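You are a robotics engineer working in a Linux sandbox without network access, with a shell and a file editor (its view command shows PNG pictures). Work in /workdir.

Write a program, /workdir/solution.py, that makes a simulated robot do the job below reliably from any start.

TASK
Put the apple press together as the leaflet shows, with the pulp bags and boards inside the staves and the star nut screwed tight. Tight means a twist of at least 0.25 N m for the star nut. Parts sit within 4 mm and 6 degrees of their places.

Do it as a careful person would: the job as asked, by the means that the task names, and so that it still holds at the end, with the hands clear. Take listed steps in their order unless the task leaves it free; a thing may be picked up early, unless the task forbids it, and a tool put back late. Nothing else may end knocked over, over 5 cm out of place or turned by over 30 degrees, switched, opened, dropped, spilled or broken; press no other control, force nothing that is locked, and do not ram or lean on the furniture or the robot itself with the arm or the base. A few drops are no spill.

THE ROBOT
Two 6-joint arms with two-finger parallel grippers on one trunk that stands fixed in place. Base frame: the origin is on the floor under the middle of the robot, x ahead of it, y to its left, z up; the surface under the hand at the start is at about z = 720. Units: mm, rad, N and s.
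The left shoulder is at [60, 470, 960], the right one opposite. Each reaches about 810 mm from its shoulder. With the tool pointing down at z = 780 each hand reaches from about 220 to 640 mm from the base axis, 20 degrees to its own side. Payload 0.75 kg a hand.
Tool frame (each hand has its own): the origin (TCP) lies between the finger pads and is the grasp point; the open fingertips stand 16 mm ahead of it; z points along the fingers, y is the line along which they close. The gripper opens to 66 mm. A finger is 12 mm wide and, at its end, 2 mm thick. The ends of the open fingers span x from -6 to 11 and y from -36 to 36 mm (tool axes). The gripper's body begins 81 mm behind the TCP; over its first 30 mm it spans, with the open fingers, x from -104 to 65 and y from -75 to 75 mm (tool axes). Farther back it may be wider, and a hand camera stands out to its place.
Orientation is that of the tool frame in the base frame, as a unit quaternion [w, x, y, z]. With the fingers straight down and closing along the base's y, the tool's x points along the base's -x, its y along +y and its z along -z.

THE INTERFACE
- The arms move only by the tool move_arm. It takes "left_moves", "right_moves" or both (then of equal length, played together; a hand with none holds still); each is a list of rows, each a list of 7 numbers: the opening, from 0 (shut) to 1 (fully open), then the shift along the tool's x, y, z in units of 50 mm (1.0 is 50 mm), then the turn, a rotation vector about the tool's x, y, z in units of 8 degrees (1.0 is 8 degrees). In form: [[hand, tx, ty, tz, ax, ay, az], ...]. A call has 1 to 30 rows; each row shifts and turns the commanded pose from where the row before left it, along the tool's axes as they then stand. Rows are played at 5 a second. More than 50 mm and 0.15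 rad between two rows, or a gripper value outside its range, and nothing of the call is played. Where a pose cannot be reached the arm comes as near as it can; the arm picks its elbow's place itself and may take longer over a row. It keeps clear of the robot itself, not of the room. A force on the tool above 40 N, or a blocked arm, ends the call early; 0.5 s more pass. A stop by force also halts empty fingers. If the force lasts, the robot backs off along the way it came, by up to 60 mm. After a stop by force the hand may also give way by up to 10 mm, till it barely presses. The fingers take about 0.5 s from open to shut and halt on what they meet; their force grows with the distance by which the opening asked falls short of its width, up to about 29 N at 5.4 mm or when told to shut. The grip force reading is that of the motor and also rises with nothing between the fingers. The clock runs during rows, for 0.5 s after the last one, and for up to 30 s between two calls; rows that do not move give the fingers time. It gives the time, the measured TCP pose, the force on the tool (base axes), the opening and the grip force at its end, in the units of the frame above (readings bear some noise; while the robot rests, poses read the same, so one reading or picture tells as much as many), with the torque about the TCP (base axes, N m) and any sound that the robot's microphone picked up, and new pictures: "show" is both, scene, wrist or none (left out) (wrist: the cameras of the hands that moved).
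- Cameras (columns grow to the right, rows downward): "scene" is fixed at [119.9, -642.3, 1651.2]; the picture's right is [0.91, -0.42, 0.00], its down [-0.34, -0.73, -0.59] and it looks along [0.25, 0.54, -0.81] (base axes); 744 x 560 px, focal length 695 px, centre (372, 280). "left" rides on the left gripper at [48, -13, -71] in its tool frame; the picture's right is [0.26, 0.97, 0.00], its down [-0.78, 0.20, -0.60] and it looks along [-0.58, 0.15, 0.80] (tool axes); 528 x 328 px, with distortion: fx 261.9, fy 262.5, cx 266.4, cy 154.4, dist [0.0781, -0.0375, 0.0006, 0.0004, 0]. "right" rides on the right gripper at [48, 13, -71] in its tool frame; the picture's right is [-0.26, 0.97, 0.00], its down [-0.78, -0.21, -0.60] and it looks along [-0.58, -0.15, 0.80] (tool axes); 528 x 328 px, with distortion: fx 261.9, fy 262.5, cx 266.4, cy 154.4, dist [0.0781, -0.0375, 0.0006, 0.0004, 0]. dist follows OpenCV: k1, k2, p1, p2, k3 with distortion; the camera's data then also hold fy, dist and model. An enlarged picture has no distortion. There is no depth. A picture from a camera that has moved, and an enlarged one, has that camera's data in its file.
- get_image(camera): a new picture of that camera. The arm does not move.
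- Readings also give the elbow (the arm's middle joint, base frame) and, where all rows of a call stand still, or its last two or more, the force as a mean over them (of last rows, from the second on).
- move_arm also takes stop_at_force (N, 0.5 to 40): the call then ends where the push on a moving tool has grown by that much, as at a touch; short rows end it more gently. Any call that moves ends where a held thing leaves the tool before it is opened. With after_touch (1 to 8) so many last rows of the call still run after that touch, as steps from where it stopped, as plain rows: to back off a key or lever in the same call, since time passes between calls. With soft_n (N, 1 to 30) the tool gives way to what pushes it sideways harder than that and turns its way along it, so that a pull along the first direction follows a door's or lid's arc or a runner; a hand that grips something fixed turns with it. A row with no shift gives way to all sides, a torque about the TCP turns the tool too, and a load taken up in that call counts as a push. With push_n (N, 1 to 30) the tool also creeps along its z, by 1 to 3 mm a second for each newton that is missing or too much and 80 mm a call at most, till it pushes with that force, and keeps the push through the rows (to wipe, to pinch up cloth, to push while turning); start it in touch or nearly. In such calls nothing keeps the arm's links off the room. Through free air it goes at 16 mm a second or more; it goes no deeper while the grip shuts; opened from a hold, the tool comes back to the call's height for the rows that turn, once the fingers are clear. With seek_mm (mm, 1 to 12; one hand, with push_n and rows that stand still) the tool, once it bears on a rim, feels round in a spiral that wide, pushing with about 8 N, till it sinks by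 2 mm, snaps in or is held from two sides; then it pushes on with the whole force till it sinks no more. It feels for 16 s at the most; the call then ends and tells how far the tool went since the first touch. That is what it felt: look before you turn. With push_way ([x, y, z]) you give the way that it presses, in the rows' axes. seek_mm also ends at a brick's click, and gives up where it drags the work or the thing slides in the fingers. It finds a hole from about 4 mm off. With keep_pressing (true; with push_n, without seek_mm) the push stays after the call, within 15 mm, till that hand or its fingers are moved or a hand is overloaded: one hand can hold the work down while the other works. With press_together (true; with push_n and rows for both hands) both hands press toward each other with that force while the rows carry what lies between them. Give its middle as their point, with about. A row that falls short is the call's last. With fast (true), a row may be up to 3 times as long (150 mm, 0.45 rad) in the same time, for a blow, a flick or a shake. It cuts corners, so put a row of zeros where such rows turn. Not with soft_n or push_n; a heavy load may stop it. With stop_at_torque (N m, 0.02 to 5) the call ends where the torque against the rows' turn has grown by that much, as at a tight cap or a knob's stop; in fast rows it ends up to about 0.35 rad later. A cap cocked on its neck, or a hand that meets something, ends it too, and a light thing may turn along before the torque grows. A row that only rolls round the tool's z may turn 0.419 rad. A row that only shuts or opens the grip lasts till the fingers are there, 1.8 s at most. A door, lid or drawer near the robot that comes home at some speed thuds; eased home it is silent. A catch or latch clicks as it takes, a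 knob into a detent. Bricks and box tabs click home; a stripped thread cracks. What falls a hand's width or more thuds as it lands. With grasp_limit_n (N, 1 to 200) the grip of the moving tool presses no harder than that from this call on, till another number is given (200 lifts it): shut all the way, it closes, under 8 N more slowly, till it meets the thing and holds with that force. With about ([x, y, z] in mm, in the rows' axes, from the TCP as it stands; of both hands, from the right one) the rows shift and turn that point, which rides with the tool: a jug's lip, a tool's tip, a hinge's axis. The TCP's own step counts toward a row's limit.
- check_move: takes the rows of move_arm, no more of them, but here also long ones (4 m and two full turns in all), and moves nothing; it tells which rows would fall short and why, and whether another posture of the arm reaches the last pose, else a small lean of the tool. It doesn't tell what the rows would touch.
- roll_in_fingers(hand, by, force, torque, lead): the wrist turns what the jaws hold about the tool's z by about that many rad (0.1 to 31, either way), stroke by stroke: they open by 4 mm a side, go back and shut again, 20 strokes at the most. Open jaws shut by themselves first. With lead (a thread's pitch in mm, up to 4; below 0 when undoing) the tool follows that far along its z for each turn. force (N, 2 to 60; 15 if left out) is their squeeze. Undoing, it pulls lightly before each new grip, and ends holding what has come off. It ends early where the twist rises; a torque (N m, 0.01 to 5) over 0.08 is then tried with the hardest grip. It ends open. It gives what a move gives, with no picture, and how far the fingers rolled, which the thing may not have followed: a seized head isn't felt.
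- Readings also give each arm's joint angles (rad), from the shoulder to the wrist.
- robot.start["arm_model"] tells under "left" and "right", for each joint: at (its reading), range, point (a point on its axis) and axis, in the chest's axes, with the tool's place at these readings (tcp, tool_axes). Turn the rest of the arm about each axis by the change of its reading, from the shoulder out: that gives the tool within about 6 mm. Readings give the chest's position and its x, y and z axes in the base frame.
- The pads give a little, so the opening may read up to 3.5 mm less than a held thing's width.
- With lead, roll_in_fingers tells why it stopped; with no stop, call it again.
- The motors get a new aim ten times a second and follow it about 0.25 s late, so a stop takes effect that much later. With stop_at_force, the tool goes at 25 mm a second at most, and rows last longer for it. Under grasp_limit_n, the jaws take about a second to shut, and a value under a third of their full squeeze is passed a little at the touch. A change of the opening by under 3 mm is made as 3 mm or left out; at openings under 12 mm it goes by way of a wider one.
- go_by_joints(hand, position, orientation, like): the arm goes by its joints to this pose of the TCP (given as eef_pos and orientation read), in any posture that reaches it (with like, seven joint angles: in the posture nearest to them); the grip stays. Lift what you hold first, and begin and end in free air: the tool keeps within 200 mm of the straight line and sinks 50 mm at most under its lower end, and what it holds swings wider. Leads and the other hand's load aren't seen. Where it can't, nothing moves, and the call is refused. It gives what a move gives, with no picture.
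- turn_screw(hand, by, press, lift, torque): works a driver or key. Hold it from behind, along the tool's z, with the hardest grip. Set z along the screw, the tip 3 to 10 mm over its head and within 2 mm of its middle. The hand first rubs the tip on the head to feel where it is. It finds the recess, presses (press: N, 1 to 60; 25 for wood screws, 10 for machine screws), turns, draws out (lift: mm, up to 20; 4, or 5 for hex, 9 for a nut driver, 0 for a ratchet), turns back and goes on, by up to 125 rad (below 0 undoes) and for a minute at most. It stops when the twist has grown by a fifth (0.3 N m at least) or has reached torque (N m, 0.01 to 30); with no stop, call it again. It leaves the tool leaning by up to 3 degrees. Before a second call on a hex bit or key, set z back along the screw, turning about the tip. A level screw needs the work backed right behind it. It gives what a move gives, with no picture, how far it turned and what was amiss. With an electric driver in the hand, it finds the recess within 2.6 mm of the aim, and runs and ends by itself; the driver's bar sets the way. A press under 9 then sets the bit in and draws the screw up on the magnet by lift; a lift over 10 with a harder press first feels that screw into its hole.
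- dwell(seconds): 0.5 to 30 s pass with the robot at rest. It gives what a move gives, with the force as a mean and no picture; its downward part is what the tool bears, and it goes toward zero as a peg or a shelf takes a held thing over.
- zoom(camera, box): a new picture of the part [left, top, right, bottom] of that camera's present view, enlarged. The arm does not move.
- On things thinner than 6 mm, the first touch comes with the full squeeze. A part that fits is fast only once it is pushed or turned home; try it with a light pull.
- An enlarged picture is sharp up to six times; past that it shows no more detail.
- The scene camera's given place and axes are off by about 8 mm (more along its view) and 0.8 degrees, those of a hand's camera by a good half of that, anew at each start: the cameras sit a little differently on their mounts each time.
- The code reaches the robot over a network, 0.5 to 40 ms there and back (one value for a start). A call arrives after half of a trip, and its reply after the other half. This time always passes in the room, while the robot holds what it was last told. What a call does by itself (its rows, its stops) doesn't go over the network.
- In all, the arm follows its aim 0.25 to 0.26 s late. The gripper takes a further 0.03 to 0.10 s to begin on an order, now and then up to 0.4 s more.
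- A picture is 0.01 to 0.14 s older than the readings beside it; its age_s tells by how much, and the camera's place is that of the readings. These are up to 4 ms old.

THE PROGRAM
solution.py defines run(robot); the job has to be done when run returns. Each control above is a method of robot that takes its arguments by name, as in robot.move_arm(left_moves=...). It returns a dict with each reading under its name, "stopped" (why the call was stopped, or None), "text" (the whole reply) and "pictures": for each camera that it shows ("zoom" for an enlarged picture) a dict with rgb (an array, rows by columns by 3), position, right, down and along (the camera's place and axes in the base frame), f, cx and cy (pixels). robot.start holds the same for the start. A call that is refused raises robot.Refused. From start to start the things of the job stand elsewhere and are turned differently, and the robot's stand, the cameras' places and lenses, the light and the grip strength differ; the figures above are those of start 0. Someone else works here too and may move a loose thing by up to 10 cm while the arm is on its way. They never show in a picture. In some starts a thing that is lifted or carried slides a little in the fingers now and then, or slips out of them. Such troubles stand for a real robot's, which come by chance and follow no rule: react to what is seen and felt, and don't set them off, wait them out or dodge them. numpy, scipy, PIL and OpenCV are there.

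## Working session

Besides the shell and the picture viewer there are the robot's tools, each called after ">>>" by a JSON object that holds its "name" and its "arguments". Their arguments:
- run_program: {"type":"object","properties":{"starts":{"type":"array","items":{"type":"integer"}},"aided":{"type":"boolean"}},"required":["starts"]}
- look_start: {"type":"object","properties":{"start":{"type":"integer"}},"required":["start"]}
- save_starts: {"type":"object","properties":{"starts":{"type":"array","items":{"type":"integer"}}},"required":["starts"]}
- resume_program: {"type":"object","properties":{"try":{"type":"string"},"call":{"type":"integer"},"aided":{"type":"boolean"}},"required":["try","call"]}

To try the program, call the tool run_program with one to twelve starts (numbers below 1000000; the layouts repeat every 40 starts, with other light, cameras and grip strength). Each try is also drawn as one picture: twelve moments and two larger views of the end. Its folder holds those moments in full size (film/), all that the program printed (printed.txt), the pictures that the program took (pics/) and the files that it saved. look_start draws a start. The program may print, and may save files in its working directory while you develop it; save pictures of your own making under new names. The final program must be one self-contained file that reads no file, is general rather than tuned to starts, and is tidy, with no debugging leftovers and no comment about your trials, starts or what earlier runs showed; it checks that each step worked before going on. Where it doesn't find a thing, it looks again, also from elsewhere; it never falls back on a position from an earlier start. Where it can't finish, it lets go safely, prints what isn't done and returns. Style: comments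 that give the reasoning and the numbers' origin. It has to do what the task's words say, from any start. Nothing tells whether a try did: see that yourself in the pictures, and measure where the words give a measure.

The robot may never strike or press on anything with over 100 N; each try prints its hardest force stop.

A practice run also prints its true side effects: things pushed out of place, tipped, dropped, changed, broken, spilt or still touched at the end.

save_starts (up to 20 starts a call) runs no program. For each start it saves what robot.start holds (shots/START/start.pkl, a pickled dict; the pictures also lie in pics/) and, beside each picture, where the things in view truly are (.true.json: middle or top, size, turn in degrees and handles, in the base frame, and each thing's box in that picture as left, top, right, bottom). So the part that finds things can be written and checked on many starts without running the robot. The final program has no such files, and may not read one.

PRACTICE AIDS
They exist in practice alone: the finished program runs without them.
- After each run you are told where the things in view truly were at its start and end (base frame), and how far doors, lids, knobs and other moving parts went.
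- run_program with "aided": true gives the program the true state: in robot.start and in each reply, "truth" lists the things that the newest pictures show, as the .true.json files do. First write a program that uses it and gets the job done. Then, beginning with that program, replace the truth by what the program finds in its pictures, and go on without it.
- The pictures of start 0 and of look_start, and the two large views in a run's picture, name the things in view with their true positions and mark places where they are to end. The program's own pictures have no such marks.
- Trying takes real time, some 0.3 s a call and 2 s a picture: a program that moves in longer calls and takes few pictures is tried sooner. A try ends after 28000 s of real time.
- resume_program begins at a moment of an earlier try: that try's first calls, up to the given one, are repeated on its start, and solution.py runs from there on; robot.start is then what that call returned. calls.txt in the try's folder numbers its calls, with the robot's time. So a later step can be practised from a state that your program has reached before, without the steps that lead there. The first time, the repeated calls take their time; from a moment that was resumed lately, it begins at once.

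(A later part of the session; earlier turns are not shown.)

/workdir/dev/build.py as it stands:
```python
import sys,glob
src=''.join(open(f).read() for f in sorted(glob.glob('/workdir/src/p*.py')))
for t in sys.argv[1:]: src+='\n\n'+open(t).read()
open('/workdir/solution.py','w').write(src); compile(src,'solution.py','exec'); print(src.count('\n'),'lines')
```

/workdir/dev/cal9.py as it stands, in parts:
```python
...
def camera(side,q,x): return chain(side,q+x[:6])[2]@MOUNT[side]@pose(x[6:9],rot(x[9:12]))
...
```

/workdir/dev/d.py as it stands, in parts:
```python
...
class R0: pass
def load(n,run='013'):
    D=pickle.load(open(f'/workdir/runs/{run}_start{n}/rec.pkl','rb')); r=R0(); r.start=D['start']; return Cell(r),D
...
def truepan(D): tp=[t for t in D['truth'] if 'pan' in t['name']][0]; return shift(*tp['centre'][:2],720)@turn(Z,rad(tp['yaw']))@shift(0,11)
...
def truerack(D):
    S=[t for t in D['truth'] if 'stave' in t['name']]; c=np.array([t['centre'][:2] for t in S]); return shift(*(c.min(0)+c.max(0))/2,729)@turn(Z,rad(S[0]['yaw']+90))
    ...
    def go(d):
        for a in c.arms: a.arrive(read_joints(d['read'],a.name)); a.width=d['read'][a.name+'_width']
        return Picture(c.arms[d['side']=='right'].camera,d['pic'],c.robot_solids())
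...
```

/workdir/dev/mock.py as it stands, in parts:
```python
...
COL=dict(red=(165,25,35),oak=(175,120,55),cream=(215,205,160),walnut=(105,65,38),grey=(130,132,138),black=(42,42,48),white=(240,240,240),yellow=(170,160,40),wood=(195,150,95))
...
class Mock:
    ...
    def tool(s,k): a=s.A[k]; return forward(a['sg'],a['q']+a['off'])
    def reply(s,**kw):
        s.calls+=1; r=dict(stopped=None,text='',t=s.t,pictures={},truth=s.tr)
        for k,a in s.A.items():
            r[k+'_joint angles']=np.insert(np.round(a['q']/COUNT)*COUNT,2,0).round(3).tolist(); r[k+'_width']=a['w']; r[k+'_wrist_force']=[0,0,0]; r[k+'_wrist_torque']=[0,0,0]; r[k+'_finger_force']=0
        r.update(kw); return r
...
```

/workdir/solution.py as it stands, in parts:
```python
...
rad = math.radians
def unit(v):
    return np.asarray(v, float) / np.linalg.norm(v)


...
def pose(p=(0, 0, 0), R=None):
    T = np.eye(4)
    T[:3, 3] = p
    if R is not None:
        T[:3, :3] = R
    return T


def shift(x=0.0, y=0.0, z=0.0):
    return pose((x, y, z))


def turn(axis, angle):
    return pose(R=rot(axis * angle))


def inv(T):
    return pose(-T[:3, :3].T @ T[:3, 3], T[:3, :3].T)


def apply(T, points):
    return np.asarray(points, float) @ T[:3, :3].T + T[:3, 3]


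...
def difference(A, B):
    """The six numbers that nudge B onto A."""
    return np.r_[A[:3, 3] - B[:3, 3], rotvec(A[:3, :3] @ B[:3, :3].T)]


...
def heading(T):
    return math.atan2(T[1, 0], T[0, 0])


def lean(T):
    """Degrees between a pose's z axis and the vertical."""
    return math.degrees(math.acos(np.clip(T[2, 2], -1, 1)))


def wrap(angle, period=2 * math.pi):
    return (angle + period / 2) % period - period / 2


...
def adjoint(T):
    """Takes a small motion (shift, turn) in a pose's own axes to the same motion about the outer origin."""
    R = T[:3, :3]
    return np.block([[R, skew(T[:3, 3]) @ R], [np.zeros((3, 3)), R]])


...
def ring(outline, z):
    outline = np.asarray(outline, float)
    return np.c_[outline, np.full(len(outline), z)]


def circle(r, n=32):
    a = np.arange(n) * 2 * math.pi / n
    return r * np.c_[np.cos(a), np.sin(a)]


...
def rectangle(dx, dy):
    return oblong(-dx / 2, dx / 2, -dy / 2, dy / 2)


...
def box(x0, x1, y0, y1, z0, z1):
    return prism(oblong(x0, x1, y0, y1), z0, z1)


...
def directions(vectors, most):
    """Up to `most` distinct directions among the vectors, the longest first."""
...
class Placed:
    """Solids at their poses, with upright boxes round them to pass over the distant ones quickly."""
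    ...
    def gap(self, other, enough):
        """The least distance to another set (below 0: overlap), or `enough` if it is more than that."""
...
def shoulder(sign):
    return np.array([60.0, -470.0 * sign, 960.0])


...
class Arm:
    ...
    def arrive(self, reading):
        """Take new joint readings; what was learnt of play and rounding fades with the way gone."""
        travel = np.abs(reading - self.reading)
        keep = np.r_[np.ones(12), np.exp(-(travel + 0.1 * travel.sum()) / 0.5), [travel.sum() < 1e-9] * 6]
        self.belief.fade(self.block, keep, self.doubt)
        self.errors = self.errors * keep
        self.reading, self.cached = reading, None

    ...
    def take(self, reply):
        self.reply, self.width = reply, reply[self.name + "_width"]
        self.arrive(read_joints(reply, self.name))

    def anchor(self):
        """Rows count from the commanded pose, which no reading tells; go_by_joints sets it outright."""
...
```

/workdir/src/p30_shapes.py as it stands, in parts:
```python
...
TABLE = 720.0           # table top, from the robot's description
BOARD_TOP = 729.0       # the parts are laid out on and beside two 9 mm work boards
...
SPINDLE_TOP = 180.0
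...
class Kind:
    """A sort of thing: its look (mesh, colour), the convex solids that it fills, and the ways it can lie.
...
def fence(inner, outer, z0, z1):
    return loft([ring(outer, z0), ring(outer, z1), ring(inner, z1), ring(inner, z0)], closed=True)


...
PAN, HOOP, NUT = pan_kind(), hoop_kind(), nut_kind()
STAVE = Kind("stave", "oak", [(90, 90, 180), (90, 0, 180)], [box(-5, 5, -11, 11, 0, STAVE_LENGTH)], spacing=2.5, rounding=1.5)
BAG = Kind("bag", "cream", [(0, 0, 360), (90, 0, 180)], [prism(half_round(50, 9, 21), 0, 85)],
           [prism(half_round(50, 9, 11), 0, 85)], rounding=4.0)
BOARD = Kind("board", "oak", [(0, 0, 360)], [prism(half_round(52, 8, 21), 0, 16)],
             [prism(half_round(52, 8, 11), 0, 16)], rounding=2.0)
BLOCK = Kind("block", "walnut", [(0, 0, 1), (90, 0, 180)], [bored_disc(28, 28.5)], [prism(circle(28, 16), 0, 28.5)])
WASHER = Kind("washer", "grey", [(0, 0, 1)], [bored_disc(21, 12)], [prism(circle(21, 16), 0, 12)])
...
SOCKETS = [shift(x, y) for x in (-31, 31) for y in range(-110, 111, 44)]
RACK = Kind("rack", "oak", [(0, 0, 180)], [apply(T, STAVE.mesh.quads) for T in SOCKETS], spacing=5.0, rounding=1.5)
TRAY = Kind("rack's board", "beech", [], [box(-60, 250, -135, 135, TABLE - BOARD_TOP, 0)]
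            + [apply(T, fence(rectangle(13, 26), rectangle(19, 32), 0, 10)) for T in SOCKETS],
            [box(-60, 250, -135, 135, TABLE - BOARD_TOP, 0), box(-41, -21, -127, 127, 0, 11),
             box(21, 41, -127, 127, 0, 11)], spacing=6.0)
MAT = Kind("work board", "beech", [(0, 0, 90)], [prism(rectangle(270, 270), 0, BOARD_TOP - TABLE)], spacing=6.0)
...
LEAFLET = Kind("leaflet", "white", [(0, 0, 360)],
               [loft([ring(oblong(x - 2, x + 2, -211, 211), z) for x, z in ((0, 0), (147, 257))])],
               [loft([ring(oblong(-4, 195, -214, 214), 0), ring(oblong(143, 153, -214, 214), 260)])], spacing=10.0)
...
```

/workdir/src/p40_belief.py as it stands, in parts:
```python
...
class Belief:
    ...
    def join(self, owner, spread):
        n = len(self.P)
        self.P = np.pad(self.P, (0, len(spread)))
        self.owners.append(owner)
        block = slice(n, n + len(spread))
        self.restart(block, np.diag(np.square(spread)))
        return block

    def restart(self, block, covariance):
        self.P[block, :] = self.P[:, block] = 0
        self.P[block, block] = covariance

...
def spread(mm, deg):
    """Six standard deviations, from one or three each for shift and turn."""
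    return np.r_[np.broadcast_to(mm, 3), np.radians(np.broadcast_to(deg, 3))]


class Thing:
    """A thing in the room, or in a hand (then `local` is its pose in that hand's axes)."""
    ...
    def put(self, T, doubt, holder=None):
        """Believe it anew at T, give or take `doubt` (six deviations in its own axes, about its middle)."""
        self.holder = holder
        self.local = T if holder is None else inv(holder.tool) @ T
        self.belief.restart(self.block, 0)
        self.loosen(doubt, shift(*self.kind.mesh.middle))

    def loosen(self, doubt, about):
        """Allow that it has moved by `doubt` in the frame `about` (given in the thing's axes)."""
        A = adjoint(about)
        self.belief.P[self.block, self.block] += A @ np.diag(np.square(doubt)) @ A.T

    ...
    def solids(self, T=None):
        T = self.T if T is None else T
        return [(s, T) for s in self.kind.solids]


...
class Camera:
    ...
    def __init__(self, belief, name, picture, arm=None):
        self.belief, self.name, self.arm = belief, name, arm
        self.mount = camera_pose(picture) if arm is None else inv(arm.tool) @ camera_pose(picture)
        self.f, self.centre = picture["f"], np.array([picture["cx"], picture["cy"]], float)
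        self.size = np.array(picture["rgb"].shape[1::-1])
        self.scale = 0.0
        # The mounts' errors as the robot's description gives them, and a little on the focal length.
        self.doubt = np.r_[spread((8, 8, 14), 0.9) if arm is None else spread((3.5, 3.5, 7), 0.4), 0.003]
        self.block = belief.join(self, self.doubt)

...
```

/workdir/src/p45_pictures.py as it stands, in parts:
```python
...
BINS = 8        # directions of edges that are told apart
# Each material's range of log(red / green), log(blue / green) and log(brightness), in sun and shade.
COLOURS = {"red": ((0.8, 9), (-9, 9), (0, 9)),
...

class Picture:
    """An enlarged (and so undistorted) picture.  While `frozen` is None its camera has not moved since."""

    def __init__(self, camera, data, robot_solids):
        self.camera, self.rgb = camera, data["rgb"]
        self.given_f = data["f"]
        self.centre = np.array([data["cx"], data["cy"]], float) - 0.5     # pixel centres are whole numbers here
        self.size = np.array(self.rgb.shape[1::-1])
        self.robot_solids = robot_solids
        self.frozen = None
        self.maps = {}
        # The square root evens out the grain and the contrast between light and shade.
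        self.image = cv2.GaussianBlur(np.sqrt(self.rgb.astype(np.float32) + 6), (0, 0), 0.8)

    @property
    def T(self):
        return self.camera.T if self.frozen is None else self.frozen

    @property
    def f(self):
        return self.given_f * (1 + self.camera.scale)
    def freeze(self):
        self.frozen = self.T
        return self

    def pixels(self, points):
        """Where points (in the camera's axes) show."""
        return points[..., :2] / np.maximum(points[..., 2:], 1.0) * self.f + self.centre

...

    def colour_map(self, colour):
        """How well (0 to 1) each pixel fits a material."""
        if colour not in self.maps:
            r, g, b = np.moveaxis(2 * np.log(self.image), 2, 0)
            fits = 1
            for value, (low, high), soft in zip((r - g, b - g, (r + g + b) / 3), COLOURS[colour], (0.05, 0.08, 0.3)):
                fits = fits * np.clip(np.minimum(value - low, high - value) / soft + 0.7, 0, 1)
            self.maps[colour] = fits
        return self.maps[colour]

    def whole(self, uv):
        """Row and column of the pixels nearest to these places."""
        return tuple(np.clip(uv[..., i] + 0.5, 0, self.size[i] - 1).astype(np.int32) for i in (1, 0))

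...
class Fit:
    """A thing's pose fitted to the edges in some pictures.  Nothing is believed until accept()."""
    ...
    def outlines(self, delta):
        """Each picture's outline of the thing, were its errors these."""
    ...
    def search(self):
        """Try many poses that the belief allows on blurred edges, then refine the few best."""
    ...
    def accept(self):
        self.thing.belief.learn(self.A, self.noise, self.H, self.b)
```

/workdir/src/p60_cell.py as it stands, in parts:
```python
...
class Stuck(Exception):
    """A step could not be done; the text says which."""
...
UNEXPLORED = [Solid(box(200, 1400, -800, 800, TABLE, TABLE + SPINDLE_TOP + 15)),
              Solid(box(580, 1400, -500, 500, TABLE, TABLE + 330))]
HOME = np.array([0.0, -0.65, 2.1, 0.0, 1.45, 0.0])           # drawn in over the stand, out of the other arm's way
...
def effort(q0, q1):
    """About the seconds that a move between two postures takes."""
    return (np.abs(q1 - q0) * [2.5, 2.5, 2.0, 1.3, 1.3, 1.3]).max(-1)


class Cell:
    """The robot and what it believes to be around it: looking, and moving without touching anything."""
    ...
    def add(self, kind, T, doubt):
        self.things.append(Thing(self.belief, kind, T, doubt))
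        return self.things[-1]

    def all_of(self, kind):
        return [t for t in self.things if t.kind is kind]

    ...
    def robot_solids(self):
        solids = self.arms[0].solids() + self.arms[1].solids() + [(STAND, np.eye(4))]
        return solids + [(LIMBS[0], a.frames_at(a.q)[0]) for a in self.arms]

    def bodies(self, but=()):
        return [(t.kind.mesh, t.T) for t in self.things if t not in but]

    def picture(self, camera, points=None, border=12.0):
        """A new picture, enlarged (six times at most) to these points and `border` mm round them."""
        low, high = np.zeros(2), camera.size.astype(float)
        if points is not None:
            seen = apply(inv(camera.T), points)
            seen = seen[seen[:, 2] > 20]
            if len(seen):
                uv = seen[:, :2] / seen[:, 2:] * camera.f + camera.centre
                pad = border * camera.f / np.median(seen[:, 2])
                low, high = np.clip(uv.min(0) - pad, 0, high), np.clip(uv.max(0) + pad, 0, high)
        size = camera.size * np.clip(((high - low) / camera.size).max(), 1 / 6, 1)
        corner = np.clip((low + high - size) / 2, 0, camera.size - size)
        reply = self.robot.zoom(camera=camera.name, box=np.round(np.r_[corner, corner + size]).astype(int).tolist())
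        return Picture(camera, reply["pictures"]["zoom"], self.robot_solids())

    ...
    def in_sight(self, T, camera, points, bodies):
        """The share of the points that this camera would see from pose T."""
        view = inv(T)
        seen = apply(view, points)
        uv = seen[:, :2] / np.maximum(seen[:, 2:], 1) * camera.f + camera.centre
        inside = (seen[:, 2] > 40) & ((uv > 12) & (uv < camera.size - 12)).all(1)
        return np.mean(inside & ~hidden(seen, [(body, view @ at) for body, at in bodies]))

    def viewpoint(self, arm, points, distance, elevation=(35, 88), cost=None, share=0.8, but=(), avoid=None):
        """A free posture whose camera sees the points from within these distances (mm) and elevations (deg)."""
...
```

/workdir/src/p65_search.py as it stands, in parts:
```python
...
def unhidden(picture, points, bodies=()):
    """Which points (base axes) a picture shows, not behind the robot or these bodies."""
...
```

```bash
cd /workdir; python - <<'E'
s=open('src/p30_shapes.py').read()
s=s.replace('''[], [box(-60, 250, -135, 135, TABLE - BOARD_TOP, 0)]
            + [apply(T, fence(''','''[], [apply(T, fence(''')
open('src/p30_shapes.py','w').write(s)
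s=open('src/p45_pictures.py').read()
a=s.index('# Each material'); b=s.index('class Picture:')
s=s[:a]+'''# Each material's range of log(red / green), log(blue / green) and log(brightness), in sun and shade, once the
# camera's colour cast is taken off so that the table's first two come to TABLE_TINT.
COLOURS = {"red": ((0.8, 9), (-9, 9), (0, 9)),
           "oak": ((0.28, 0.68), (-2.2, -0.42), (0, 9)),
           "beech": ((0.19, 0.5), (-1.2, -0.26), (3.6, 9)),
           "walnut": ((0.28, 0.7), (-0.9, -0.18), (0, 4.55)),
           "cream": ((0.03, 0.18), (-0.75, -0.12), (3.8, 9)),
           "grey": ((-0.05, 0.12), (-0.2, 0.05), (3.9, 9)),
           "black": ((-0.12, 0.2), (-0.25, 0.18), (0, 4.45)),
           "white": ((-0.06, 0.12), (-0.16, 0.06), (4.8, 9)),
           "blue": ((-0.4, -0.03), (-0.12, 0.3), (3.7, 9))}
TABLE_TINT = np.array([-0.13, 0.07])


'''+s[b:]
s=s.replace('''(0, 0), 0.8)

''','''(0, 0), 0.8)
        if camera.cast is None:
            tints = self.tints(np.zeros(2))
            table = self.fitting(tints, "blue") > 0.9
            if table.mean() > 0.08:
                camera.cast = np.median(tints[:2, table], 1) - TABLE_TINT

''',1)
a=s.index('    def colour_map(self'); b=s.index('    def whole(self')
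s=s[:a]+'''    def tints(self, cast):
        r, g, b = np.moveaxis(2 * np.log(self.image), 2, 0)
        return np.array([r - g - cast[0], b - g - cast[1], (r + g + b) / 3], np.float32)

    @staticmethod
    def fitting(tints, colour):
        fits = 1
        for value, (low, high), soft in zip(tints, COLOURS[colour], (0.05, 0.08, 0.3)):
            fits = fits * np.clip(np.minimum(value - low, high - value) / soft + 0.7, 0, 1)
        return fits

    def colour_map(self, colour):
        """How well (0 to 1) each pixel fits a material."""
        if colour not in self.maps:
            self.maps[colour] = self.fitting(self.tints((0, 0) if self.camera.cast is None else self.camera.cast), colour)
        return self.maps[colour]

'''+s[b:]
open('src/p45_pictures.py','w').write(s)
s=open('src/p40_belief.py').read()
s=s.replace("        self.scale = 0.0\n","        self.scale, self.cast = 0.0, None\n")
open('src/p40_belief.py','w').write(s)
s=open('src/p60_cell.py').read()
s=s.replace("for t in self.things if t not in but]","for t in self.things if t not in but and t.kind is not MAT]")
s=s.replace('''        return Picture(camera, reply["pictures"]["zoom"], self.robot_solids())''','''        for arm in self.arms:
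            if arm.name + "_joint angles" in reply:
                arm.take(reply)
        return Picture(camera, reply["pictures"]["zoom"], self.robot_solids())''')
open('src/p60_cell.py','w').write(s)
E
cat > src/p72_survey.py <<'E'


# ------------------------------------------------------------------ survey

WORK_AREA = np.array([190, 740, -680, 600])     # x from, to, y from, to: the table as far as an arm reaches
# Round the rim and on the spindle's top; a camera that has these in view sees the whole pan.
PAN_POINTS = np.r_[ring(circle(92, 8), 46), [[0, 0, SPINDLE_TOP]]]
SPOUT_POINTS = np.array([[0, -99, 30], [0, -104, 28], [0, -109, 24]])
LIKE_ENOUGH = 0.33      # close up, parts come to a likeness of 0.45 to 0.8, and grain and shadows to under 0.25


def samples(thing, T=None):
    """Some points all over a thing's surface, a little outside it."""
    mesh = thing.kind.mesh
    some = slice(None, None, len(mesh.points) // 40 + 1)
    return apply(thing.T if T is None else T, mesh.points[some] + 0.5 * mesh.outward[some])


def centre(thing):
    return apply(thing.T, thing.kind.mesh.middle)


class Survey(Cell):
    """Finding the pan, calibrating on it, and finding everything else."""

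    def __init__(self, robot):
        super().__init__(robot)
        self.pan = None
        self.probe = Thing(self.belief, PAN, np.eye(4), spread(1, 1))      # stands in for candidates

    def nearest_arm(self, point):
        return min(self.arms, key=lambda arm: np.linalg.norm(point - shoulder(arm.sign)))

    def weigh(self, kind, T, doubt, pictures):
        """Fit a candidate: its likeness and its pose."""
        self.probe.kind = kind
        self.probe.put(T, doubt)
        fit = Fit(self.probe, pictures, self.bodies())
        return fit.likeness, fit.T

    # The pan is fixed to the table, and is the landmark for everything else.

    def find_pan(self):
        for arm in sorted(self.arms, key=lambda a: abs(a.tool[1, 3])):
            self.go(arm, HOME)
        for x, y in ((430, -30), (430, -30), (400, -220), (400, 160), (560, -30)):
            arm = self.arms[y < 0] if abs(y) > 100 else self.arms[self.random.integers(2)]
            q = self.viewpoint(arm, np.array([[x, y, TABLE + 40]]), (380, 430), (62, 88))
            if q is not None:
                self.go(arm, q)
                pictures = [self.picture(arm.camera)]
                weighed = [self.weigh(PAN, T, spread((6, 6, 0.3), (0.03, 0.03, 8)), pictures)
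                           for T in search(PAN, pictures, WORK_AREA, TABLE, 5)]
                value, T = max(weighed, key=lambda w: w[0], default=(0, None))
                if value > LIKE_ENOUGH:
                    self.pan = self.add(PAN, shift(*T[:2, 3], TABLE) @ turn(Z, heading(T)), self.pan_doubt)
                    return
        raise Stuck("the pan was not found")

    pan_doubt = spread((25, 25, 0.3), (0.03, 0.03, 5))

    def calibrate(self):
        """Show the pan to each hand's camera from all sorts of postures."""
        views = []
        for arm in sorted(self.arms, key=lambda a: -effort(a.q, HOME)):
            been = [arm.q]

            def sameness(_, q):
                distance = np.min([np.linalg.norm((q - b) * [2, 2, 2, 1, 1.5, 0.7], axis=1) for b in been], 0)
                return -2.5 * np.minimum(distance, 1.8)

            for elevation in ((65, 88), (50, 70), (30, 50), (55, 80), (30, 50), (40, 60)):
                points = apply(self.pan.T, PAN_POINTS)
                q = self.viewpoint(arm, points, (240, 380), elevation, sameness, 0.75)
                if q is not None:
                    self.go(arm, q)
                    been.append(q)
                    views.append((self.picture(arm.camera, points, 35), [a.reading for a in self.arms]))
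                    self.sight_pan([views[-1][0]])
            if arm is not self.arms[0] or True:
                self.go(arm, HOME)
        # The first fits began degrees off, where errors do not add up linearly.  So all are done again.
        now = [a.reading for a in self.arms]
        for owner in self.arms + [a.camera for a in self.arms]:
            self.belief.restart(owner.block, np.diag(owner.doubt ** 2))
        self.pan.put(self.pan.T, self.pan_doubt)
        good = []
        for picture, readings in views + [(None, now)]:
            for arm, reading in zip(self.arms, readings):
                arm.arrive(reading)
            if picture and self.sight_pan([picture]):
                good.append(picture.freeze())
        if any(sum(p.camera is a.camera for p in good) < 3 for a in self.arms):
            raise Stuck("the arms could not be calibrated on the pan")
        self.find_spout(good)

    def sight_pan(self, pictures):
        """Correct cameras and arms by the pan, where these pictures show enough of it."""
        fit = self.fit(self.pan, pictures)
        good = fit.amount > 40 and fit.likeness > 0.3 and fit.surprise < 9
        if good:
            fit.accept()
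        return good

    def find_spout(self, pictures):
        """Turn the pan's frame by whole pockets till its -y is where something red sticks out from the rim."""
        ways = [self.pan.T @ turn(Z, rad(30 * k)) for k in range(12)]
        red = []
        for T in ways:
            points = apply(T, SPOUT_POINTS)
            red.append(np.mean([0] + [v for p in pictures for v in p.colour_map("red")[
                p.whole(p.pixels(apply(inv(p.T), points)))][self.outside_pan(p, points)]]))
        order = np.argsort(red)
        if red[order[-1]] < red[order[-2]] + 0.15:
            raise Stuck("the pan's spout was not made out")
        self.pan.relabel(turn(Z, rad(30 * order[-1])))

    def outside_pan(self, picture, points):
        """Which points a picture shows against something else than the pan."""
        eye = picture.T[:3, 3]
        beyond = points + (points - eye) * ((points[:, 2] - TABLE - 10) / (eye[2] - points[:, 2]))[:, None]
        return unhidden(picture, beyond, self.bodies())

    # The loose things.

    def cover(self, region, times):
        """Wide pictures, frozen, that show each place in a region so many times."""
        places = np.stack(np.meshgrid(np.arange(*region[:2], 45.0), np.arange(*region[2:], 45.0), TABLE + 25),
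                          -1).reshape(-1, 3)
        places = places[np.linalg.norm(places - centre(self.pan), axis=1) > 110]
        lacking, pictures, eyes = np.full(len(places), float(times)), [], [np.zeros(3)]
        near = np.linalg.norm(places[:, None] - places, axis=2) < 130

        def sameness(T, _):
            return -np.minimum(np.min([np.linalg.norm(T[:, :3, 3] - e, axis=1) for e in eyes], 0), 150) / 100

        for arm in sorted(self.arms, key=lambda a: -effort(a.q, HOME)):
            mine = np.array([self.nearest_arm(p) is arm for p in places])
            for _ in range(3 * times):
                worst = np.argmax(near @ (lacking * mine))
                if near[worst] @ (lacking * mine) < 5:
                    break
                some = near[worst] & (lacking > 0)
                q = self.viewpoint(arm, places[some], (300, 420), (48, 85), sameness, 0.7)
                if q is None:
                    lacking[some] *= 0.4
                    continue
                self.go(arm, q)
                pictures.append(self.picture(arm.camera))
                self.sight_pan(pictures[-1:])
                eyes.append(pictures[-1].freeze().T[:3, 3])
                seen = unhidden(pictures[-1], places, self.bodies()) & (np.linalg.norm(places - eyes[-1], axis=1) < 540)
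                lacking = np.maximum(lacking - seen, 0)
        return pictures

    def candidates(self, kind, pictures, region, count, level=(TABLE + BOARD_TOP) / 2):
        """Places in frozen pictures where a thing of this kind may be, as (likeness, pose), the surest first."""
        weighed = []
        for T in search(kind, pictures, region, level, count):
            middle = apply(T, kind.mesh.middle)
            near = [p for p in pictures if unhidden(p, middle[None], self.bodies())[0]]
            near = sorted(near, key=lambda p: np.linalg.norm(p.T[:3, 3] - middle) / p.f)[:4]
            if near:
                doubt = spread((6, 6, 0.5), (0.1, 0.1, 2)) if kind in (RACK, MAT, LEAFLET) else spread(4, 4)
                value, T = self.weigh(kind, T, doubt, near)
                weighed.append((value * (0.7 if len(near) == 1 else 1), T))
        return sorted(weighed, key=lambda w: -w[0])

    def vacant(self, kind, T):
        """Whether a thing could be at T without lying in another."""
        others = Placed([s for t in self.things if t.kind not in (MAT, TRAY) for s in t.solids()])
        return Placed([(s, T) for s in kind.solids]).gap(others, 0) > -5

    def confirm(self, things):
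        """Look closely at each thing from two directions.  Those that prove not to be there are returned."""
        looks = {t: [] for t in things}      # (direction, whether it was seen)

        def undecided():
            return [t for t in things if sum(ok for _, ok in looks[t]) < 2 and sum(not ok for _, ok in looks[t]) < 2]

        def novelty(thing, eyes):
            ways = eyes - centre(thing)
            ways = ways / np.linalg.norm(ways, axis=-1, keepdims=True)
            return np.min([np.linalg.norm(ways - way, axis=-1) for way, _ in looks[thing] + [(-Z, True)]], 0)

        while undecided():
            target = min(undecided(), key=lambda t: min(np.linalg.norm(centre(t) - a.tool[:3, 3]) for a in self.arms))
            arm, q = self.nearest_arm(centre(target)), None
            for share, far in ((0.9, 320), (0.6, 450)):
                q = q if q is not None else self.viewpoint(
                    arm, samples(target), (190, far), (35, 85),
                    lambda T, _: -4 * np.minimum(novelty(target, T[:, :3, 3]), 0.6), share, but=[target])
            if q is None:
                looks[target].append((Z, False))
                continue
            self.go(arm, q)
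            eye = arm.camera.T[:3, 3]
            for thing in undecided():
                bodies = self.bodies(but=[thing]) + self.robot_solids()
                if thing is target or (novelty(thing, eye) > 0.4 and np.linalg.norm(eye - centre(thing)) < 400 and
                                       self.in_sight(arm.camera.T, arm.camera, samples(thing), bodies) > 0.9):
                    fit = self.fit(thing, [self.picture(arm.camera, samples(thing), 22)])
                    looks[thing].append((unit(eye - centre(thing)), fit.likeness > LIKE_ENOUGH))
                    if fit.likeness > LIKE_ENOUGH:
                        fit.accept()
        return [t for t in things if sum(ok for _, ok in looks[t]) < 2]

    def hunt(self, things, pictures, region):
        """Find these things in frozen pictures, and make sure of each.  Returns those that were not found."""
        self.things = [t for t in self.things if t not in things]
        kinds = dict.fromkeys(t.kind for t in things)
        places = {k: [T for value, T in self.candidates(k, pictures, region, 3 + 3 * sum(t.kind is k for t in things))
                      if value > 0.15] for k in kinds}
        missing = list(things)
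        for _ in range(4):
            tried = []
            for thing in missing:
                places[thing.kind] = [T for T in places[thing.kind] if self.vacant(thing.kind, T)]
                if places[thing.kind]:
                    thing.put(places[thing.kind].pop(0), spread(4, 4))
                    self.things.append(thing)
                    tried.append(thing)
            false = self.confirm(tried)
            self.things = [t for t in self.things if t not in false]
            missing = [t for t in missing if t not in self.things]
        return missing

    def find_furniture(self, pictures):
        """The leaflet, the bare work board, and the rack with its staves.  Returns whether all were seen."""
        x, y = self.pan.T[:2, 3]
        for kind, region, level in ((LEAFLET, (x + 150, x + 480, y - 300, y + 300), TABLE), (RACK, WORK_AREA, BOARD_TOP),
                                    (MAT, WORK_AREA, TABLE)):
            if not self.all_of(TRAY if kind is RACK else kind):
                found = [T for value, T in self.candidates(kind, pictures, region, 4, level) if value > 0.3]
                if found and kind is RACK:
                    self.add_rack(found[0], pictures)
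                elif found:
                    self.add(kind, found[0], spread(2, 1))
        return all(self.all_of(kind) for kind in (LEAFLET, TRAY, MAT))

    def add_rack(self, T, pictures):
        """The rack's board goes on for 250 mm on one side of the staves."""
        def wooden(T):
            points = apply(T, ring(rectangle(100, 200) + [170, 0], 0))
            return np.mean([0] + [v for p in pictures for v in p.colour_map("beech")[
                p.whole(p.pixels(apply(inv(p.T), points)))][unhidden(p, points)]])

        T = max((T, T @ turn(Z, math.pi)), key=wooden)
        self.add(TRAY, T, spread(1, 0.5))
        for socket in SOCKETS:
            self.add(STAVE, T @ socket, spread((1.5, 1.5, 1), (1, 1, 2)))

    def survey(self):
        self.find_pan()
        self.calibrate()
        missing = [Thing(self.belief, kind, np.eye(4), spread(1, 1))
                   for kind in (HOOP, BAG, BAG, BLOCK, NUT, WASHER, BOARD, BOARD)]
        x, y = self.pan.T[:2, 3]
        # The parts are laid out within an arm's length of the pan; failing that, the whole table is searched.
        for region in (np.clip([x - 220, x + 200, y - 480, y + 440], WORK_AREA[[0, 0, 2, 2]], WORK_AREA[[1, 1, 3, 3]]),
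                       WORK_AREA, WORK_AREA):
            pictures = self.cover(region, 3)
            complete = self.find_furniture(pictures)
            missing = self.hunt(missing, pictures, WORK_AREA)
            if complete and not missing:
                self.unexplored = []
                return
        lost = [t.kind.name for t in missing] + [k.name for k in (LEAFLET, TRAY, MAT) if not self.all_of(k)]
        raise Stuck("not found: " + ", ".join(lost))
E
python - <<'E'
s=open('/workdir/src/p72_survey.py').read()
s=s.replace('''            if arm is not self.arms[0] or True:
                self.go(arm, HOME)
''','''            self.go(arm, HOME)
''')
s=s.replace('''    pan_doubt = spread((25, 25, 0.3), (0.03, 0.03, 5))

''','').replace("self.pan_doubt","PAN_DOUBT").replace("LIKE_ENOUGH = 0.33","PAN_DOUBT = spread((25, 25, 0.3), (0.03, 0.03, 5))      # it stands flat on the table\nLIKE_ENOUGH = 0.33")
open('/workdir/src/p72_survey.py','w').write(s)
s=open('/workdir/src/p40_belief.py').read()
s=s.replace('''    def loosen(self, doubt, about):''','''    def relabel(self, S):
        """Move its axes by S, as between two poses in which it looks the same."""
        A, P = adjoint(inv(S)), self.belief.P
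        self.local = self.local @ S
        P[self.block] = A @ P[self.block]
        P[:, self.block] = P[:, self.block] @ A.T

    def loosen(self, doubt, about):''')
open('/workdir/src/p40_belief.py','w').write(s)
E
cat > dev/harness.py <<'E'
# ---- dev harness: call counter, log, overlays, checkpoints
import pickle,time,traceback,os,io,sys
np.set_printoptions(precision=2,suppress=True,linewidth=220)
class Counted:
    def __init__(s,r): s.r=r; s.n=0; s.start=r.start; s.Refused=r.Refused; s.truth=r.start.get('truth'); s.last=r.start
    def __getattr__(s,k):
        f=getattr(s.r,k)
        def g(**kw):
            s.n+=1; r=f(**kw); s.last=r
            if r.get('truth'): s.truth=r['truth']
            if r.get('stopped'): log('STOP',k,r['stopped'])
            return r
        return g
ROB=None; T0=time.time()
def log(*a):
    with open('log.txt','a') as f: print('%4d %5.0f'%(ROB.n if ROB else 0,(ROB.last.get('t') or 0) if ROB else 0),*['%.2f'%x if isinstance(x,float) else x for x in a],file=f)
def _statics():
    d={k:v for k,v in globals().items() if isinstance(v,(type,Kind,Mesh))}
    for k,v in list(d.items()):
        if isinstance(v,Kind): d[k+'.mesh']=v.mesh
    for k in('UNEXPLORED','FINGERS','PALM','LIMBS'):
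        for i,v in enumerate(globals()[k]): d[f'{k}{i}']=v
    d['robot']=ROB; return d
def checkpoint(obj,tag):
    ids={id(v):k for k,v in _statics().items()}
    class P(pickle.Pickler):
        def persistent_id(s,o): return ids.get(id(o))
    for a in obj.arms: a.reply={k:v for k,v in a.reply.items() if k!='pictures'}
    with open(f'ck_{ROB.n}.pkl','wb') as f: P(f).dump(obj)
    log('CHECKPOINT',tag)
def restore(path):
    d=_statics()
    class U(pickle.Unpickler):
        def persistent_load(s,k): return d[k]
    ROB.n=int(path.rsplit('_',1)[1][:-4]); return U(open(path,'rb')).load()
def overlay(p,items):
    im=p.rgb.copy()
    for o,col in items:
        for u in o.uv: cv2.circle(im,tuple(int(round(x*16)) for x in u),12,col,-1,cv2.LINE_AA,4)
    return im
_fit=Cell.fit; FITS=[0]
def _logfit(self,thing,pictures):
    f=_fit(self,thing,pictures); FITS[0]+=1; os.makedirs('dbg',exist_ok=True); d=difference(f.T,thing.T)
    log('  fit',FITS[0],thing.kind.name,''.join(p.camera.name[0] for p in pictures),'like %.2f score %.2f col %.2f n %.0f surp %.1f'%(f.likeness,f.score,f.colour,f.amount,f.surprise),'moved',d[:3],np.degrees(d[3:]))
    for p,o in zip(pictures,f.outlines(f.delta)):
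        cv2.imwrite('dbg/%04d_%03d_%s_%s.jpg'%(ROB.n,FITS[0],thing.kind.name.split()[0],p.camera.name[0]),overlay(p,[(o,(0,255,0))])[...,::-1])
    return f
Cell.fit=_logfit
def begin(robot):
    global ROB; ROB=Counted(robot); return ROB
def describe(c):
    for t in c.things:
        if t.kind is not STAVE: log(t.kind.name,centre(t),'z',t.T[2,3],'lean',lean(t.T),'yaw',math.degrees(heading(t.T)))
    for a in c.arms: log(a.name,'off',np.degrees(a.errors[:6]),'base',a.errors[24:],'cast',a.camera.cast)
E
cat > dev/t_sv2.py <<'E'
def run(robot):
    r=begin(robot); c=Survey(r)
    try:
        for a in c.arms: a.anchor()
        c.survey(); checkpoint(c,'surveyed')
    except Exception: log(traceback.format_exc()); print('FAILED')
    describe(c); print('calls',r.n,'real',round(time.time()-T0),'cpu',round(time.process_time()))
E
cat > dev/m.py <<'E'
# usage: python dev/m.py START  -> runs solution.py on the mock in /tmp/mock
import sys,os,shutil; n=int(sys.argv[1]); wd=f'/tmp/mock{n}'; shutil.rmtree(wd,ignore_errors=True); os.makedirs(wd); os.chdir(wd)
exec(compile(open('/workdir/solution.py').read(),'/workdir/solution.py','exec')); exec(open('/workdir/dev/mock.py').read())
COL.update(beech=(190,150,108),cream=(215,195,160))
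K={k.name:k for k in list(globals().values()) if isinstance(k,Kind)}; lay=[]
for k,T in pickle.load(open(f'/workdir/dev/lay/{n}.pkl','rb')): lay.append((K[k],T))
P=[T for k,T in lay if k is PAN][0]; R=[T for k,T in lay if k is TRAY][0]
lay+=[(Kind('pan','red',[],[box(-4,4,-112,-92,22,32)]),P),(Kind('mat','beech',[],[box(-60,250,-135,135,-9,0)]),R)]
run(Mock(n,lay))
E
mkdir -p dev/lay; python - <<'E'
exec(open('/workdir/dev/d.py').read())
for n in (0,1,4,6,7):
    L=pickle.load(open(f'/tmp/lay{n}.pkl','rb')); D=load(n)[1]; P=truepan(D); K=truerack(D); K=shift(*K[:3,3])@turn(Z,wrap(heading(K),math.pi))
    out=[('pan',P),(TRAY.name,K),('leaflet',shift(P[0,3]+215,P[1,3]-40,720))]+[('stave',K@T) for T in SOCKETS]
    for k,T in L:
        if k in('pan','rack'): continue
        if lean(T)<12 and k!='work board': T=shift(*T[:2,3],729 if T[2,3]>721 else 720)@turn(Z,heading(T))
        out.append((k,T))
    pickle.dump(out,open(f'/workdir/dev/lay/{n}.pkl','wb')); print([k for k,T in out if k!='stave'])
E
python dev/build.py dev/harness.py dev/t_sv2.py; time python dev/m.py 0; grep -v "  fit" /tmp/mock0/log.txt
```

```text
['pan', "rack's board", 'leaflet', 'work board', 'hoop', 'bag', 'bag', 'board', 'board', 'block', 'washer', 'nut']
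['pan', "rack's board", 'leaflet', 'work board', 'hoop', 'bag', 'bag', 'board', 'board', 'block', 'washer', 'nut']
['pan', "rack's board", 'leaflet', 'work board', 'hoop', 'bag', 'bag', 'board', 'board', 'block', 'washer', 'nut']
['pan', "rack's board", 'leaflet', 'work board', 'hoop', 'bag', 'bag', 'board', 'board', 'block', 'washer', 'nut']
['pan', "rack's board", 'leaflet', 'work board', 'hoop', 'bag', 'bag', 'board', 'board', 'block', 'washer', 'nut']
1766 lines
calls 91 real 35 cpu 44
  91   127 CHECKPOINT surveyed
  91   127 pan [453.11 -38.47 821.92] z 719.92 lean 0.01 yaw -89.81
  91   127 leaflet [ 929.58 -204.81  848.63] z 720.17 lean 0.04 yaw -99.93
  91   127 rack's board [364.51 187.09 734.13] z 729.13 lean 0.04 yaw 2.17
  91   127 work board [ 427.25 -309.32  724.49] z 719.99 lean 0.01 yaw 90.02
  91   127 hoop [513.36 312.27 750.86] z 728.36 lean 0.16 yaw 115.03
  91   127 bag [ 304.39 -376.43  777.55] z 734.78 lean 0.54 yaw -23.55
  91   127 bag [ 327.33 -242.89  776.74] z 734.21 lean 0.41 yaw -89.08
  91   127 block [ 414.22 -192.98  742.72] z 728.47 lean 0.04 yaw 0.06
  91   127 nut [ 444.85 -431.91  743.43] z 729.43 lean 0.20 yaw 54.05
  91   127 washer [ 295.64 -151.9   729.77] z 723.77 lean 1.19 yaw 1.54
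  91   127 board [ 522.58 -240.5   740.83] z 732.09 lean 1.77 yaw -89.64
  91   127 board [ 600.31 -384.37  741.48] z 733.71 lean 0.44 yaw 11.66
  91   127 left off [-0.05 -0.02  0.46  0.2  -0.85  0.57] base [-1.29  0.17  0.93] cast [-0.06  0.06]
  91   127 right off [-1.66 -0.72 -0.46 -1.56 -0.77 -0.26] base [3.05 1.34 0.44] cast [-0.06  0.06]
real	0m35.610s
user	0m43.623s
sys	0m0.671s
```

```bash
cd /workdir; python - <<'E'
s=open('/workdir/src/p72_survey.py').read()
a=s.index('    def find_furniture'); b=s.index('    def survey(self)')
s=s[:a]+'''    def find_leaflet(self):
        """It stands behind the pan, higher than anything else."""
        x, y = self.pan.T[:2, 3]
        pictures = []
        for arm in self.arms * 2:
            q = self.viewpoint(arm, np.array([[x + 250, y, TABLE + 110]]), (430, 600), (25, 55),
                               lambda T, _: -3 * T[:, 0, 2])
            if q is not None:
                self.go(arm, q)
                pictures.append(self.picture(arm.camera).freeze())
                self.go(arm, HOME)
            if len(pictures) > 1:
                for value, T in self.candidates(LEAFLET, pictures, (x + 150, x + 480, y - 300, y + 300), 4, TABLE)[:1]:
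                    if value > LIKE_ENOUGH:
                        return self.add(LEAFLET, T, spread(2, 1))
        raise Stuck("the leaflet was not found")

    def find_boards(self, pictures):
        """The bare work board, and the one with the staves.  Returns whether both are known now."""
        for kind, level in ((RACK, BOARD_TOP), (MAT, TABLE)):
            if not self.all_of(TRAY if kind is RACK else kind):
                for value, T in self.candidates(kind, pictures, WORK_AREA, 4, level)[:1]:
                    if value > 0.3 and kind is RACK:
                        self.add_rack(T, pictures)
                    elif value > 0.3:
                        self.add(kind, T, spread(2, 1))
        return bool(self.all_of(TRAY) and self.all_of(MAT))

    def add_rack(self, T, pictures):
        def wooden(T):
            points = apply(T, ring(rectangle(100, 200) + [170, 0], 0))
            return np.mean([0] + [v for p in pictures for v in p.colour_map("beech")[
                p.whole(p.pixels(apply(inv(p.T), points)))][unhidden(p, points)]])

        # Shifted by one socket it would fit nearly as well, so those places are weighed too.
        near = sorted(pictures, key=lambda p: -unhidden(p, apply(T, RACK.mesh.corners)).sum())[:4]
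        T = max((self.weigh(RACK, T @ shift(x, y), spread((2, 2, 0.5), (0.1, 0.1, 1)), near)
                 for x, y in ((0, 0), (0, 44), (0, -44), (62, 0), (-62, 0))), key=lambda w: w[0])[1]
        # Its board goes on for 250 mm on one side of the staves.
        T = max((T, T @ turn(Z, math.pi)), key=wooden)
        self.add(TRAY, T, spread(1, 0.5))
        for socket in SOCKETS:
            self.add(STAVE, T @ socket, spread((1.5, 1.5, 1), (1, 1, 2)))

'''+s[b:]
s=s.replace("        self.calibrate()\n","        self.calibrate()\n        self.find_leaflet()\n").replace("self.find_furniture","self.find_boards").replace("for k in (LEAFLET, TRAY, MAT) if","for k in (TRAY, MAT) if")
s=s.replace("            pictures = self.cover(region, 3)\n","            pictures = self.cover(region, 3)\n")
s=s.replace('''                self.unexplored = []
                return
''','''                self.unexplored = []
                return
''').replace("                        return self.add(LEAFLET, T, spread(2, 1))\n","                        self.add(LEAFLET, T, spread(2, 1))\n                        self.unexplored = UNEXPLORED[:1]\n                        return\n")
open('/workdir/src/p72_survey.py','w').write(s)
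E
cat >> dev/harness.py <<'E'
def logged(cls,name,fmt):
    f=getattr(cls,name)
    def g(self,*a,**k):
        r=f(self,*a,**k); log(name,*fmt(self,r,*a,**k)); return r
    setattr(cls,name,g)
logged(Survey,'candidates',lambda s,r,kind,*a:(kind.name,' | '.join('%.2f (%.0f,%.0f) l%.0f'%(v,*apply(T,kind.mesh.middle)[:2],lean(T)) for v,T in r[:5])))
logged(Survey,'confirm',lambda s,r,things:([t.kind.name for t in things],'false:',[t.kind.name for t in r]))
_cover=Survey.cover
def _savecover(self,*a):
    r=_cover(self,*a); os.makedirs('dbg',exist_ok=True); log('cover',len(r))
    for i,p in enumerate(r): cv2.imwrite('dbg/%04d_cover%02d.jpg'%(ROB.n,i),p.rgb[...,::-1])
    return r
Survey.cover=_savecover
E
python dev/build.py dev/harness.py dev/t_sv2.py; time python dev/m.py 0; grep -v "  fit" /tmp/mock0/log.txt
```

```text
1801 lines
calls 95 real 32 cpu 42
  40    80 candidates leaflet 0.88 (740,-77) l0 | 0.41 (882,-78) l0 | 0.18 (883,-221) l0 | 0.05 (836,84) l0
  70   113 cover 15
  70   113 candidates rack 0.58 (365,187) l0 | 0.56 (361,275) l0 | 0.23 (303,185) l0 | 0.22 (299,273) l0
  70   113 candidates work board 0.65 (478,236) l0 | 0.22 (263,229) l0 | 0.06 (614,240) l0 | -0.00 (478,192) l0
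  70   113 candidates hoop 0.73 (513,312) l0 | -0.01 (357,26) l3
  70   113 candidates bag 0.76 (305,-377) l0 | 0.69 (327,-241) l0 | 0.20 (342,-401) l90 | 0.15 (340,-217) l87 | 0.11 (323,-402) l0
  70   113 candidates block 0.64 (415,-192) l0 | 0.15 (415,-193) l97 | 0.12 (413,-184) l90 | 0.08 (334,172) l87 | 0.07 (408,325) l89
  70   113 candidates nut 0.69 (445,-433) l1 | 0.45 (446,-434) l180 | 0.39 (450,-436) l40 | 0.10 (446,-434) l96 | 0.09 (438,-427) l88
  70   113 candidates washer 0.67 (296,-148) l1
  70   113 candidates board 0.77 (602,-386) l1 | 0.69 (523,-240) l1 | 0.15 (582,-404) l0 | 0.07 (415,311) l1 | 0.07 (317,255) l2
  95   131 confirm ['hoop', 'bag', 'bag', 'block', 'nut', 'washer', 'board', 'board'] false: []
  95   131 confirm [] false: []
  95   131 confirm [] false: []
  95   131 confirm [] false: []
  95   131 CHECKPOINT surveyed
  95   131 pan [452.82 -38.17 821.96] z 719.96 lean 0.01 yaw -89.81
  95   131 leaflet [740.12 -76.69 848.51] z 720.01 lean 0.02 yaw 0.00
  95   131 rack's board [363.19 231.3  734.4 ] z 729.40 lean 0.01 yaw 2.14
  95   131 work board [477.55 235.88 724.71] z 720.21 lean 0.02 yaw 2.20
  95   131 hoop [513.06 312.07 750.73] z 728.23 lean 0.12 yaw 114.99
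  95   131 bag [ 304.76 -376.65  776.63] z 734.06 lean 0.26 yaw -24.05
  95   131 bag [ 325.92 -242.7   779.21] z 736.64 lean 0.21 yaw -89.40
  95   131 block [ 415.24 -193.29  742.95] z 728.70 lean 0.05 yaw 0.08
  95   131 nut [ 442.92 -431.96  744.92] z 730.92 lean 0.55 yaw -5.97
  95   131 washer [ 296.33 -149.54  726.  ] z 720.00 lean 0.39 yaw 0.12
  95   131 board [ 600.84 -385.31  740.74] z 732.62 lean 0.28 yaw 11.79
  95   131 board [ 522.46 -241.17  740.57] z 732.30 lean 0.77 yaw -89.59
  95   131 left off [-0.03 -0.09  0.47  0.2  -0.86  0.59] base [-1.22  0.4   0.79] cast [-0.06  0.06]
  95   131 right off [-1.72 -0.71 -0.35 -1.55 -0.83 -0.4 ] base [ 2.84  2.22 -0.22] cast [-0.06  0.06]
real	0m33.016s
user	0m41.431s
sys	0m0.567s
```

```bash
cd /workdir; python - <<'E'
s=open('/workdir/src/p72_survey.py').read()
a=s.index('        for kind, level in ((RACK, BOARD_TOP), (MAT, TABLE)):'); b=s.index('    def add_rack')
s=s[:a]+'''        if not self.all_of(TRAY):
            for value, T in self.candidates(RACK, pictures, WORK_AREA, 4, BOARD_TOP)[:1]:
                if value > 0.25:
                    self.add_rack(T, pictures)
        if self.all_of(TRAY) and not self.all_of(MAT):
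            y = self.pan.T[1, 3]
            beyond = (WORK_AREA[2], y) if centre(self.all_of(TRAY)[0])[1] > y else (y, WORK_AREA[3])
            for value, T in self.candidates(MAT, pictures, (*WORK_AREA[:2], *beyond), 6, TABLE)[:1]:
                if value > 0.3:
                    self.add(MAT, T, spread(2, 1))
        return bool(self.all_of(MAT))

'''+s[b:]
s=s.replace('''            false = self.confirm(tried)
''','''            if not tried:
                break
            false = self.confirm(tried)
''')
open('/workdir/src/p72_survey.py','w').write(s)
E
python dev/build.py dev/harness.py dev/t_sv2.py; python dev/m.py 4; grep -v "  fit" /tmp/mock4/log.txt | head -20
```

```text
1806 lines
calls 97 real 36 cpu 44
  39    65 candidates leaflet 0.32 (728,-87) l0 | 0.30 (872,-127) l0 | 0.26 (873,-247) l0 | 0.22 (730,-289) l0
  42    71 candidates leaflet 0.83 (730,-174) l0 | 0.30 (729,-94) l0 | 0.26 (873,-128) l0 | 0.19 (730,-289) l0
  72   104 cover 15
  72   104 candidates rack 0.69 (347,139) l0 | 0.59 (344,95) l0 | 0.54 (348,183) l0 | 0.49 (342,51) l0
  72   104 candidates work board 0.77 (369,-409) l0 | 0.21 (369,-526) l0 | 0.20 (510,-409) l0 | 0.09 (515,-232) l0 | 0.07 (369,-297) l0
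  72   104 candidates hoop 0.61 (499,159) l0 | 0.56 (497,158) l1 | 0.01 (382,-205) l4
  72   104 candidates bag 0.83 (331,-475) l0 | 0.77 (331,-342) l1 | 0.23 (282,-318) l91 | 0.20 (295,-342) l6 | 0.10 (332,-325) l3
  72   104 candidates block 0.61 (403,-338) l1 | 0.14 (399,-328) l89 | 0.14 (401,-338) l103 | 0.09 (368,57) l89 | 0.05 (373,67) l88
  72   104 candidates nut 0.53 (429,-570) l54 | 0.48 (428,-569) l55 | 0.23 (425,-568) l87 | 0.12 (429,-576) l88 | 0.10 (418,-564) l50
  72   104 candidates washer 0.63 (429,-409) l1
  72   104 candidates board 0.76 (511,-319) l1 | 0.74 (616,-442) l1 | 0.17 (303,59) l4 | 0.14 (308,176) l3 | 0.09 (641,-445) l1
  97   124 confirm ['hoop', 'bag', 'bag', 'block', 'nut', 'washer', 'board', 'board'] false: []
  97   124 CHECKPOINT surveyed
  97   124 pan [ 442.15 -135.67  821.94] z 719.94 lean 0.01 yaw -79.76
  97   124 leaflet [ 730.24 -174.23  848.49] z 720.00 lean 0.03 yaw -0.03
  97   124 rack's board [346.49 138.75 734.74] z 729.74 lean 0.04 yaw -2.75
  97   124 work board [ 368.85 -408.91  724.45] z 719.95 lean 0.00 yaw -0.02
  97   124 hoop [498.25 158.3  750.5 ] z 728.00 lean 0.75 yaw 39.87
  97   124 bag [ 330.92 -475.9   776.04] z 733.40 lean 0.28 yaw -91.34
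  97   124 bag [ 331.02 -341.73  766.51] z 723.66 lean 1.86 yaw -89.91
```

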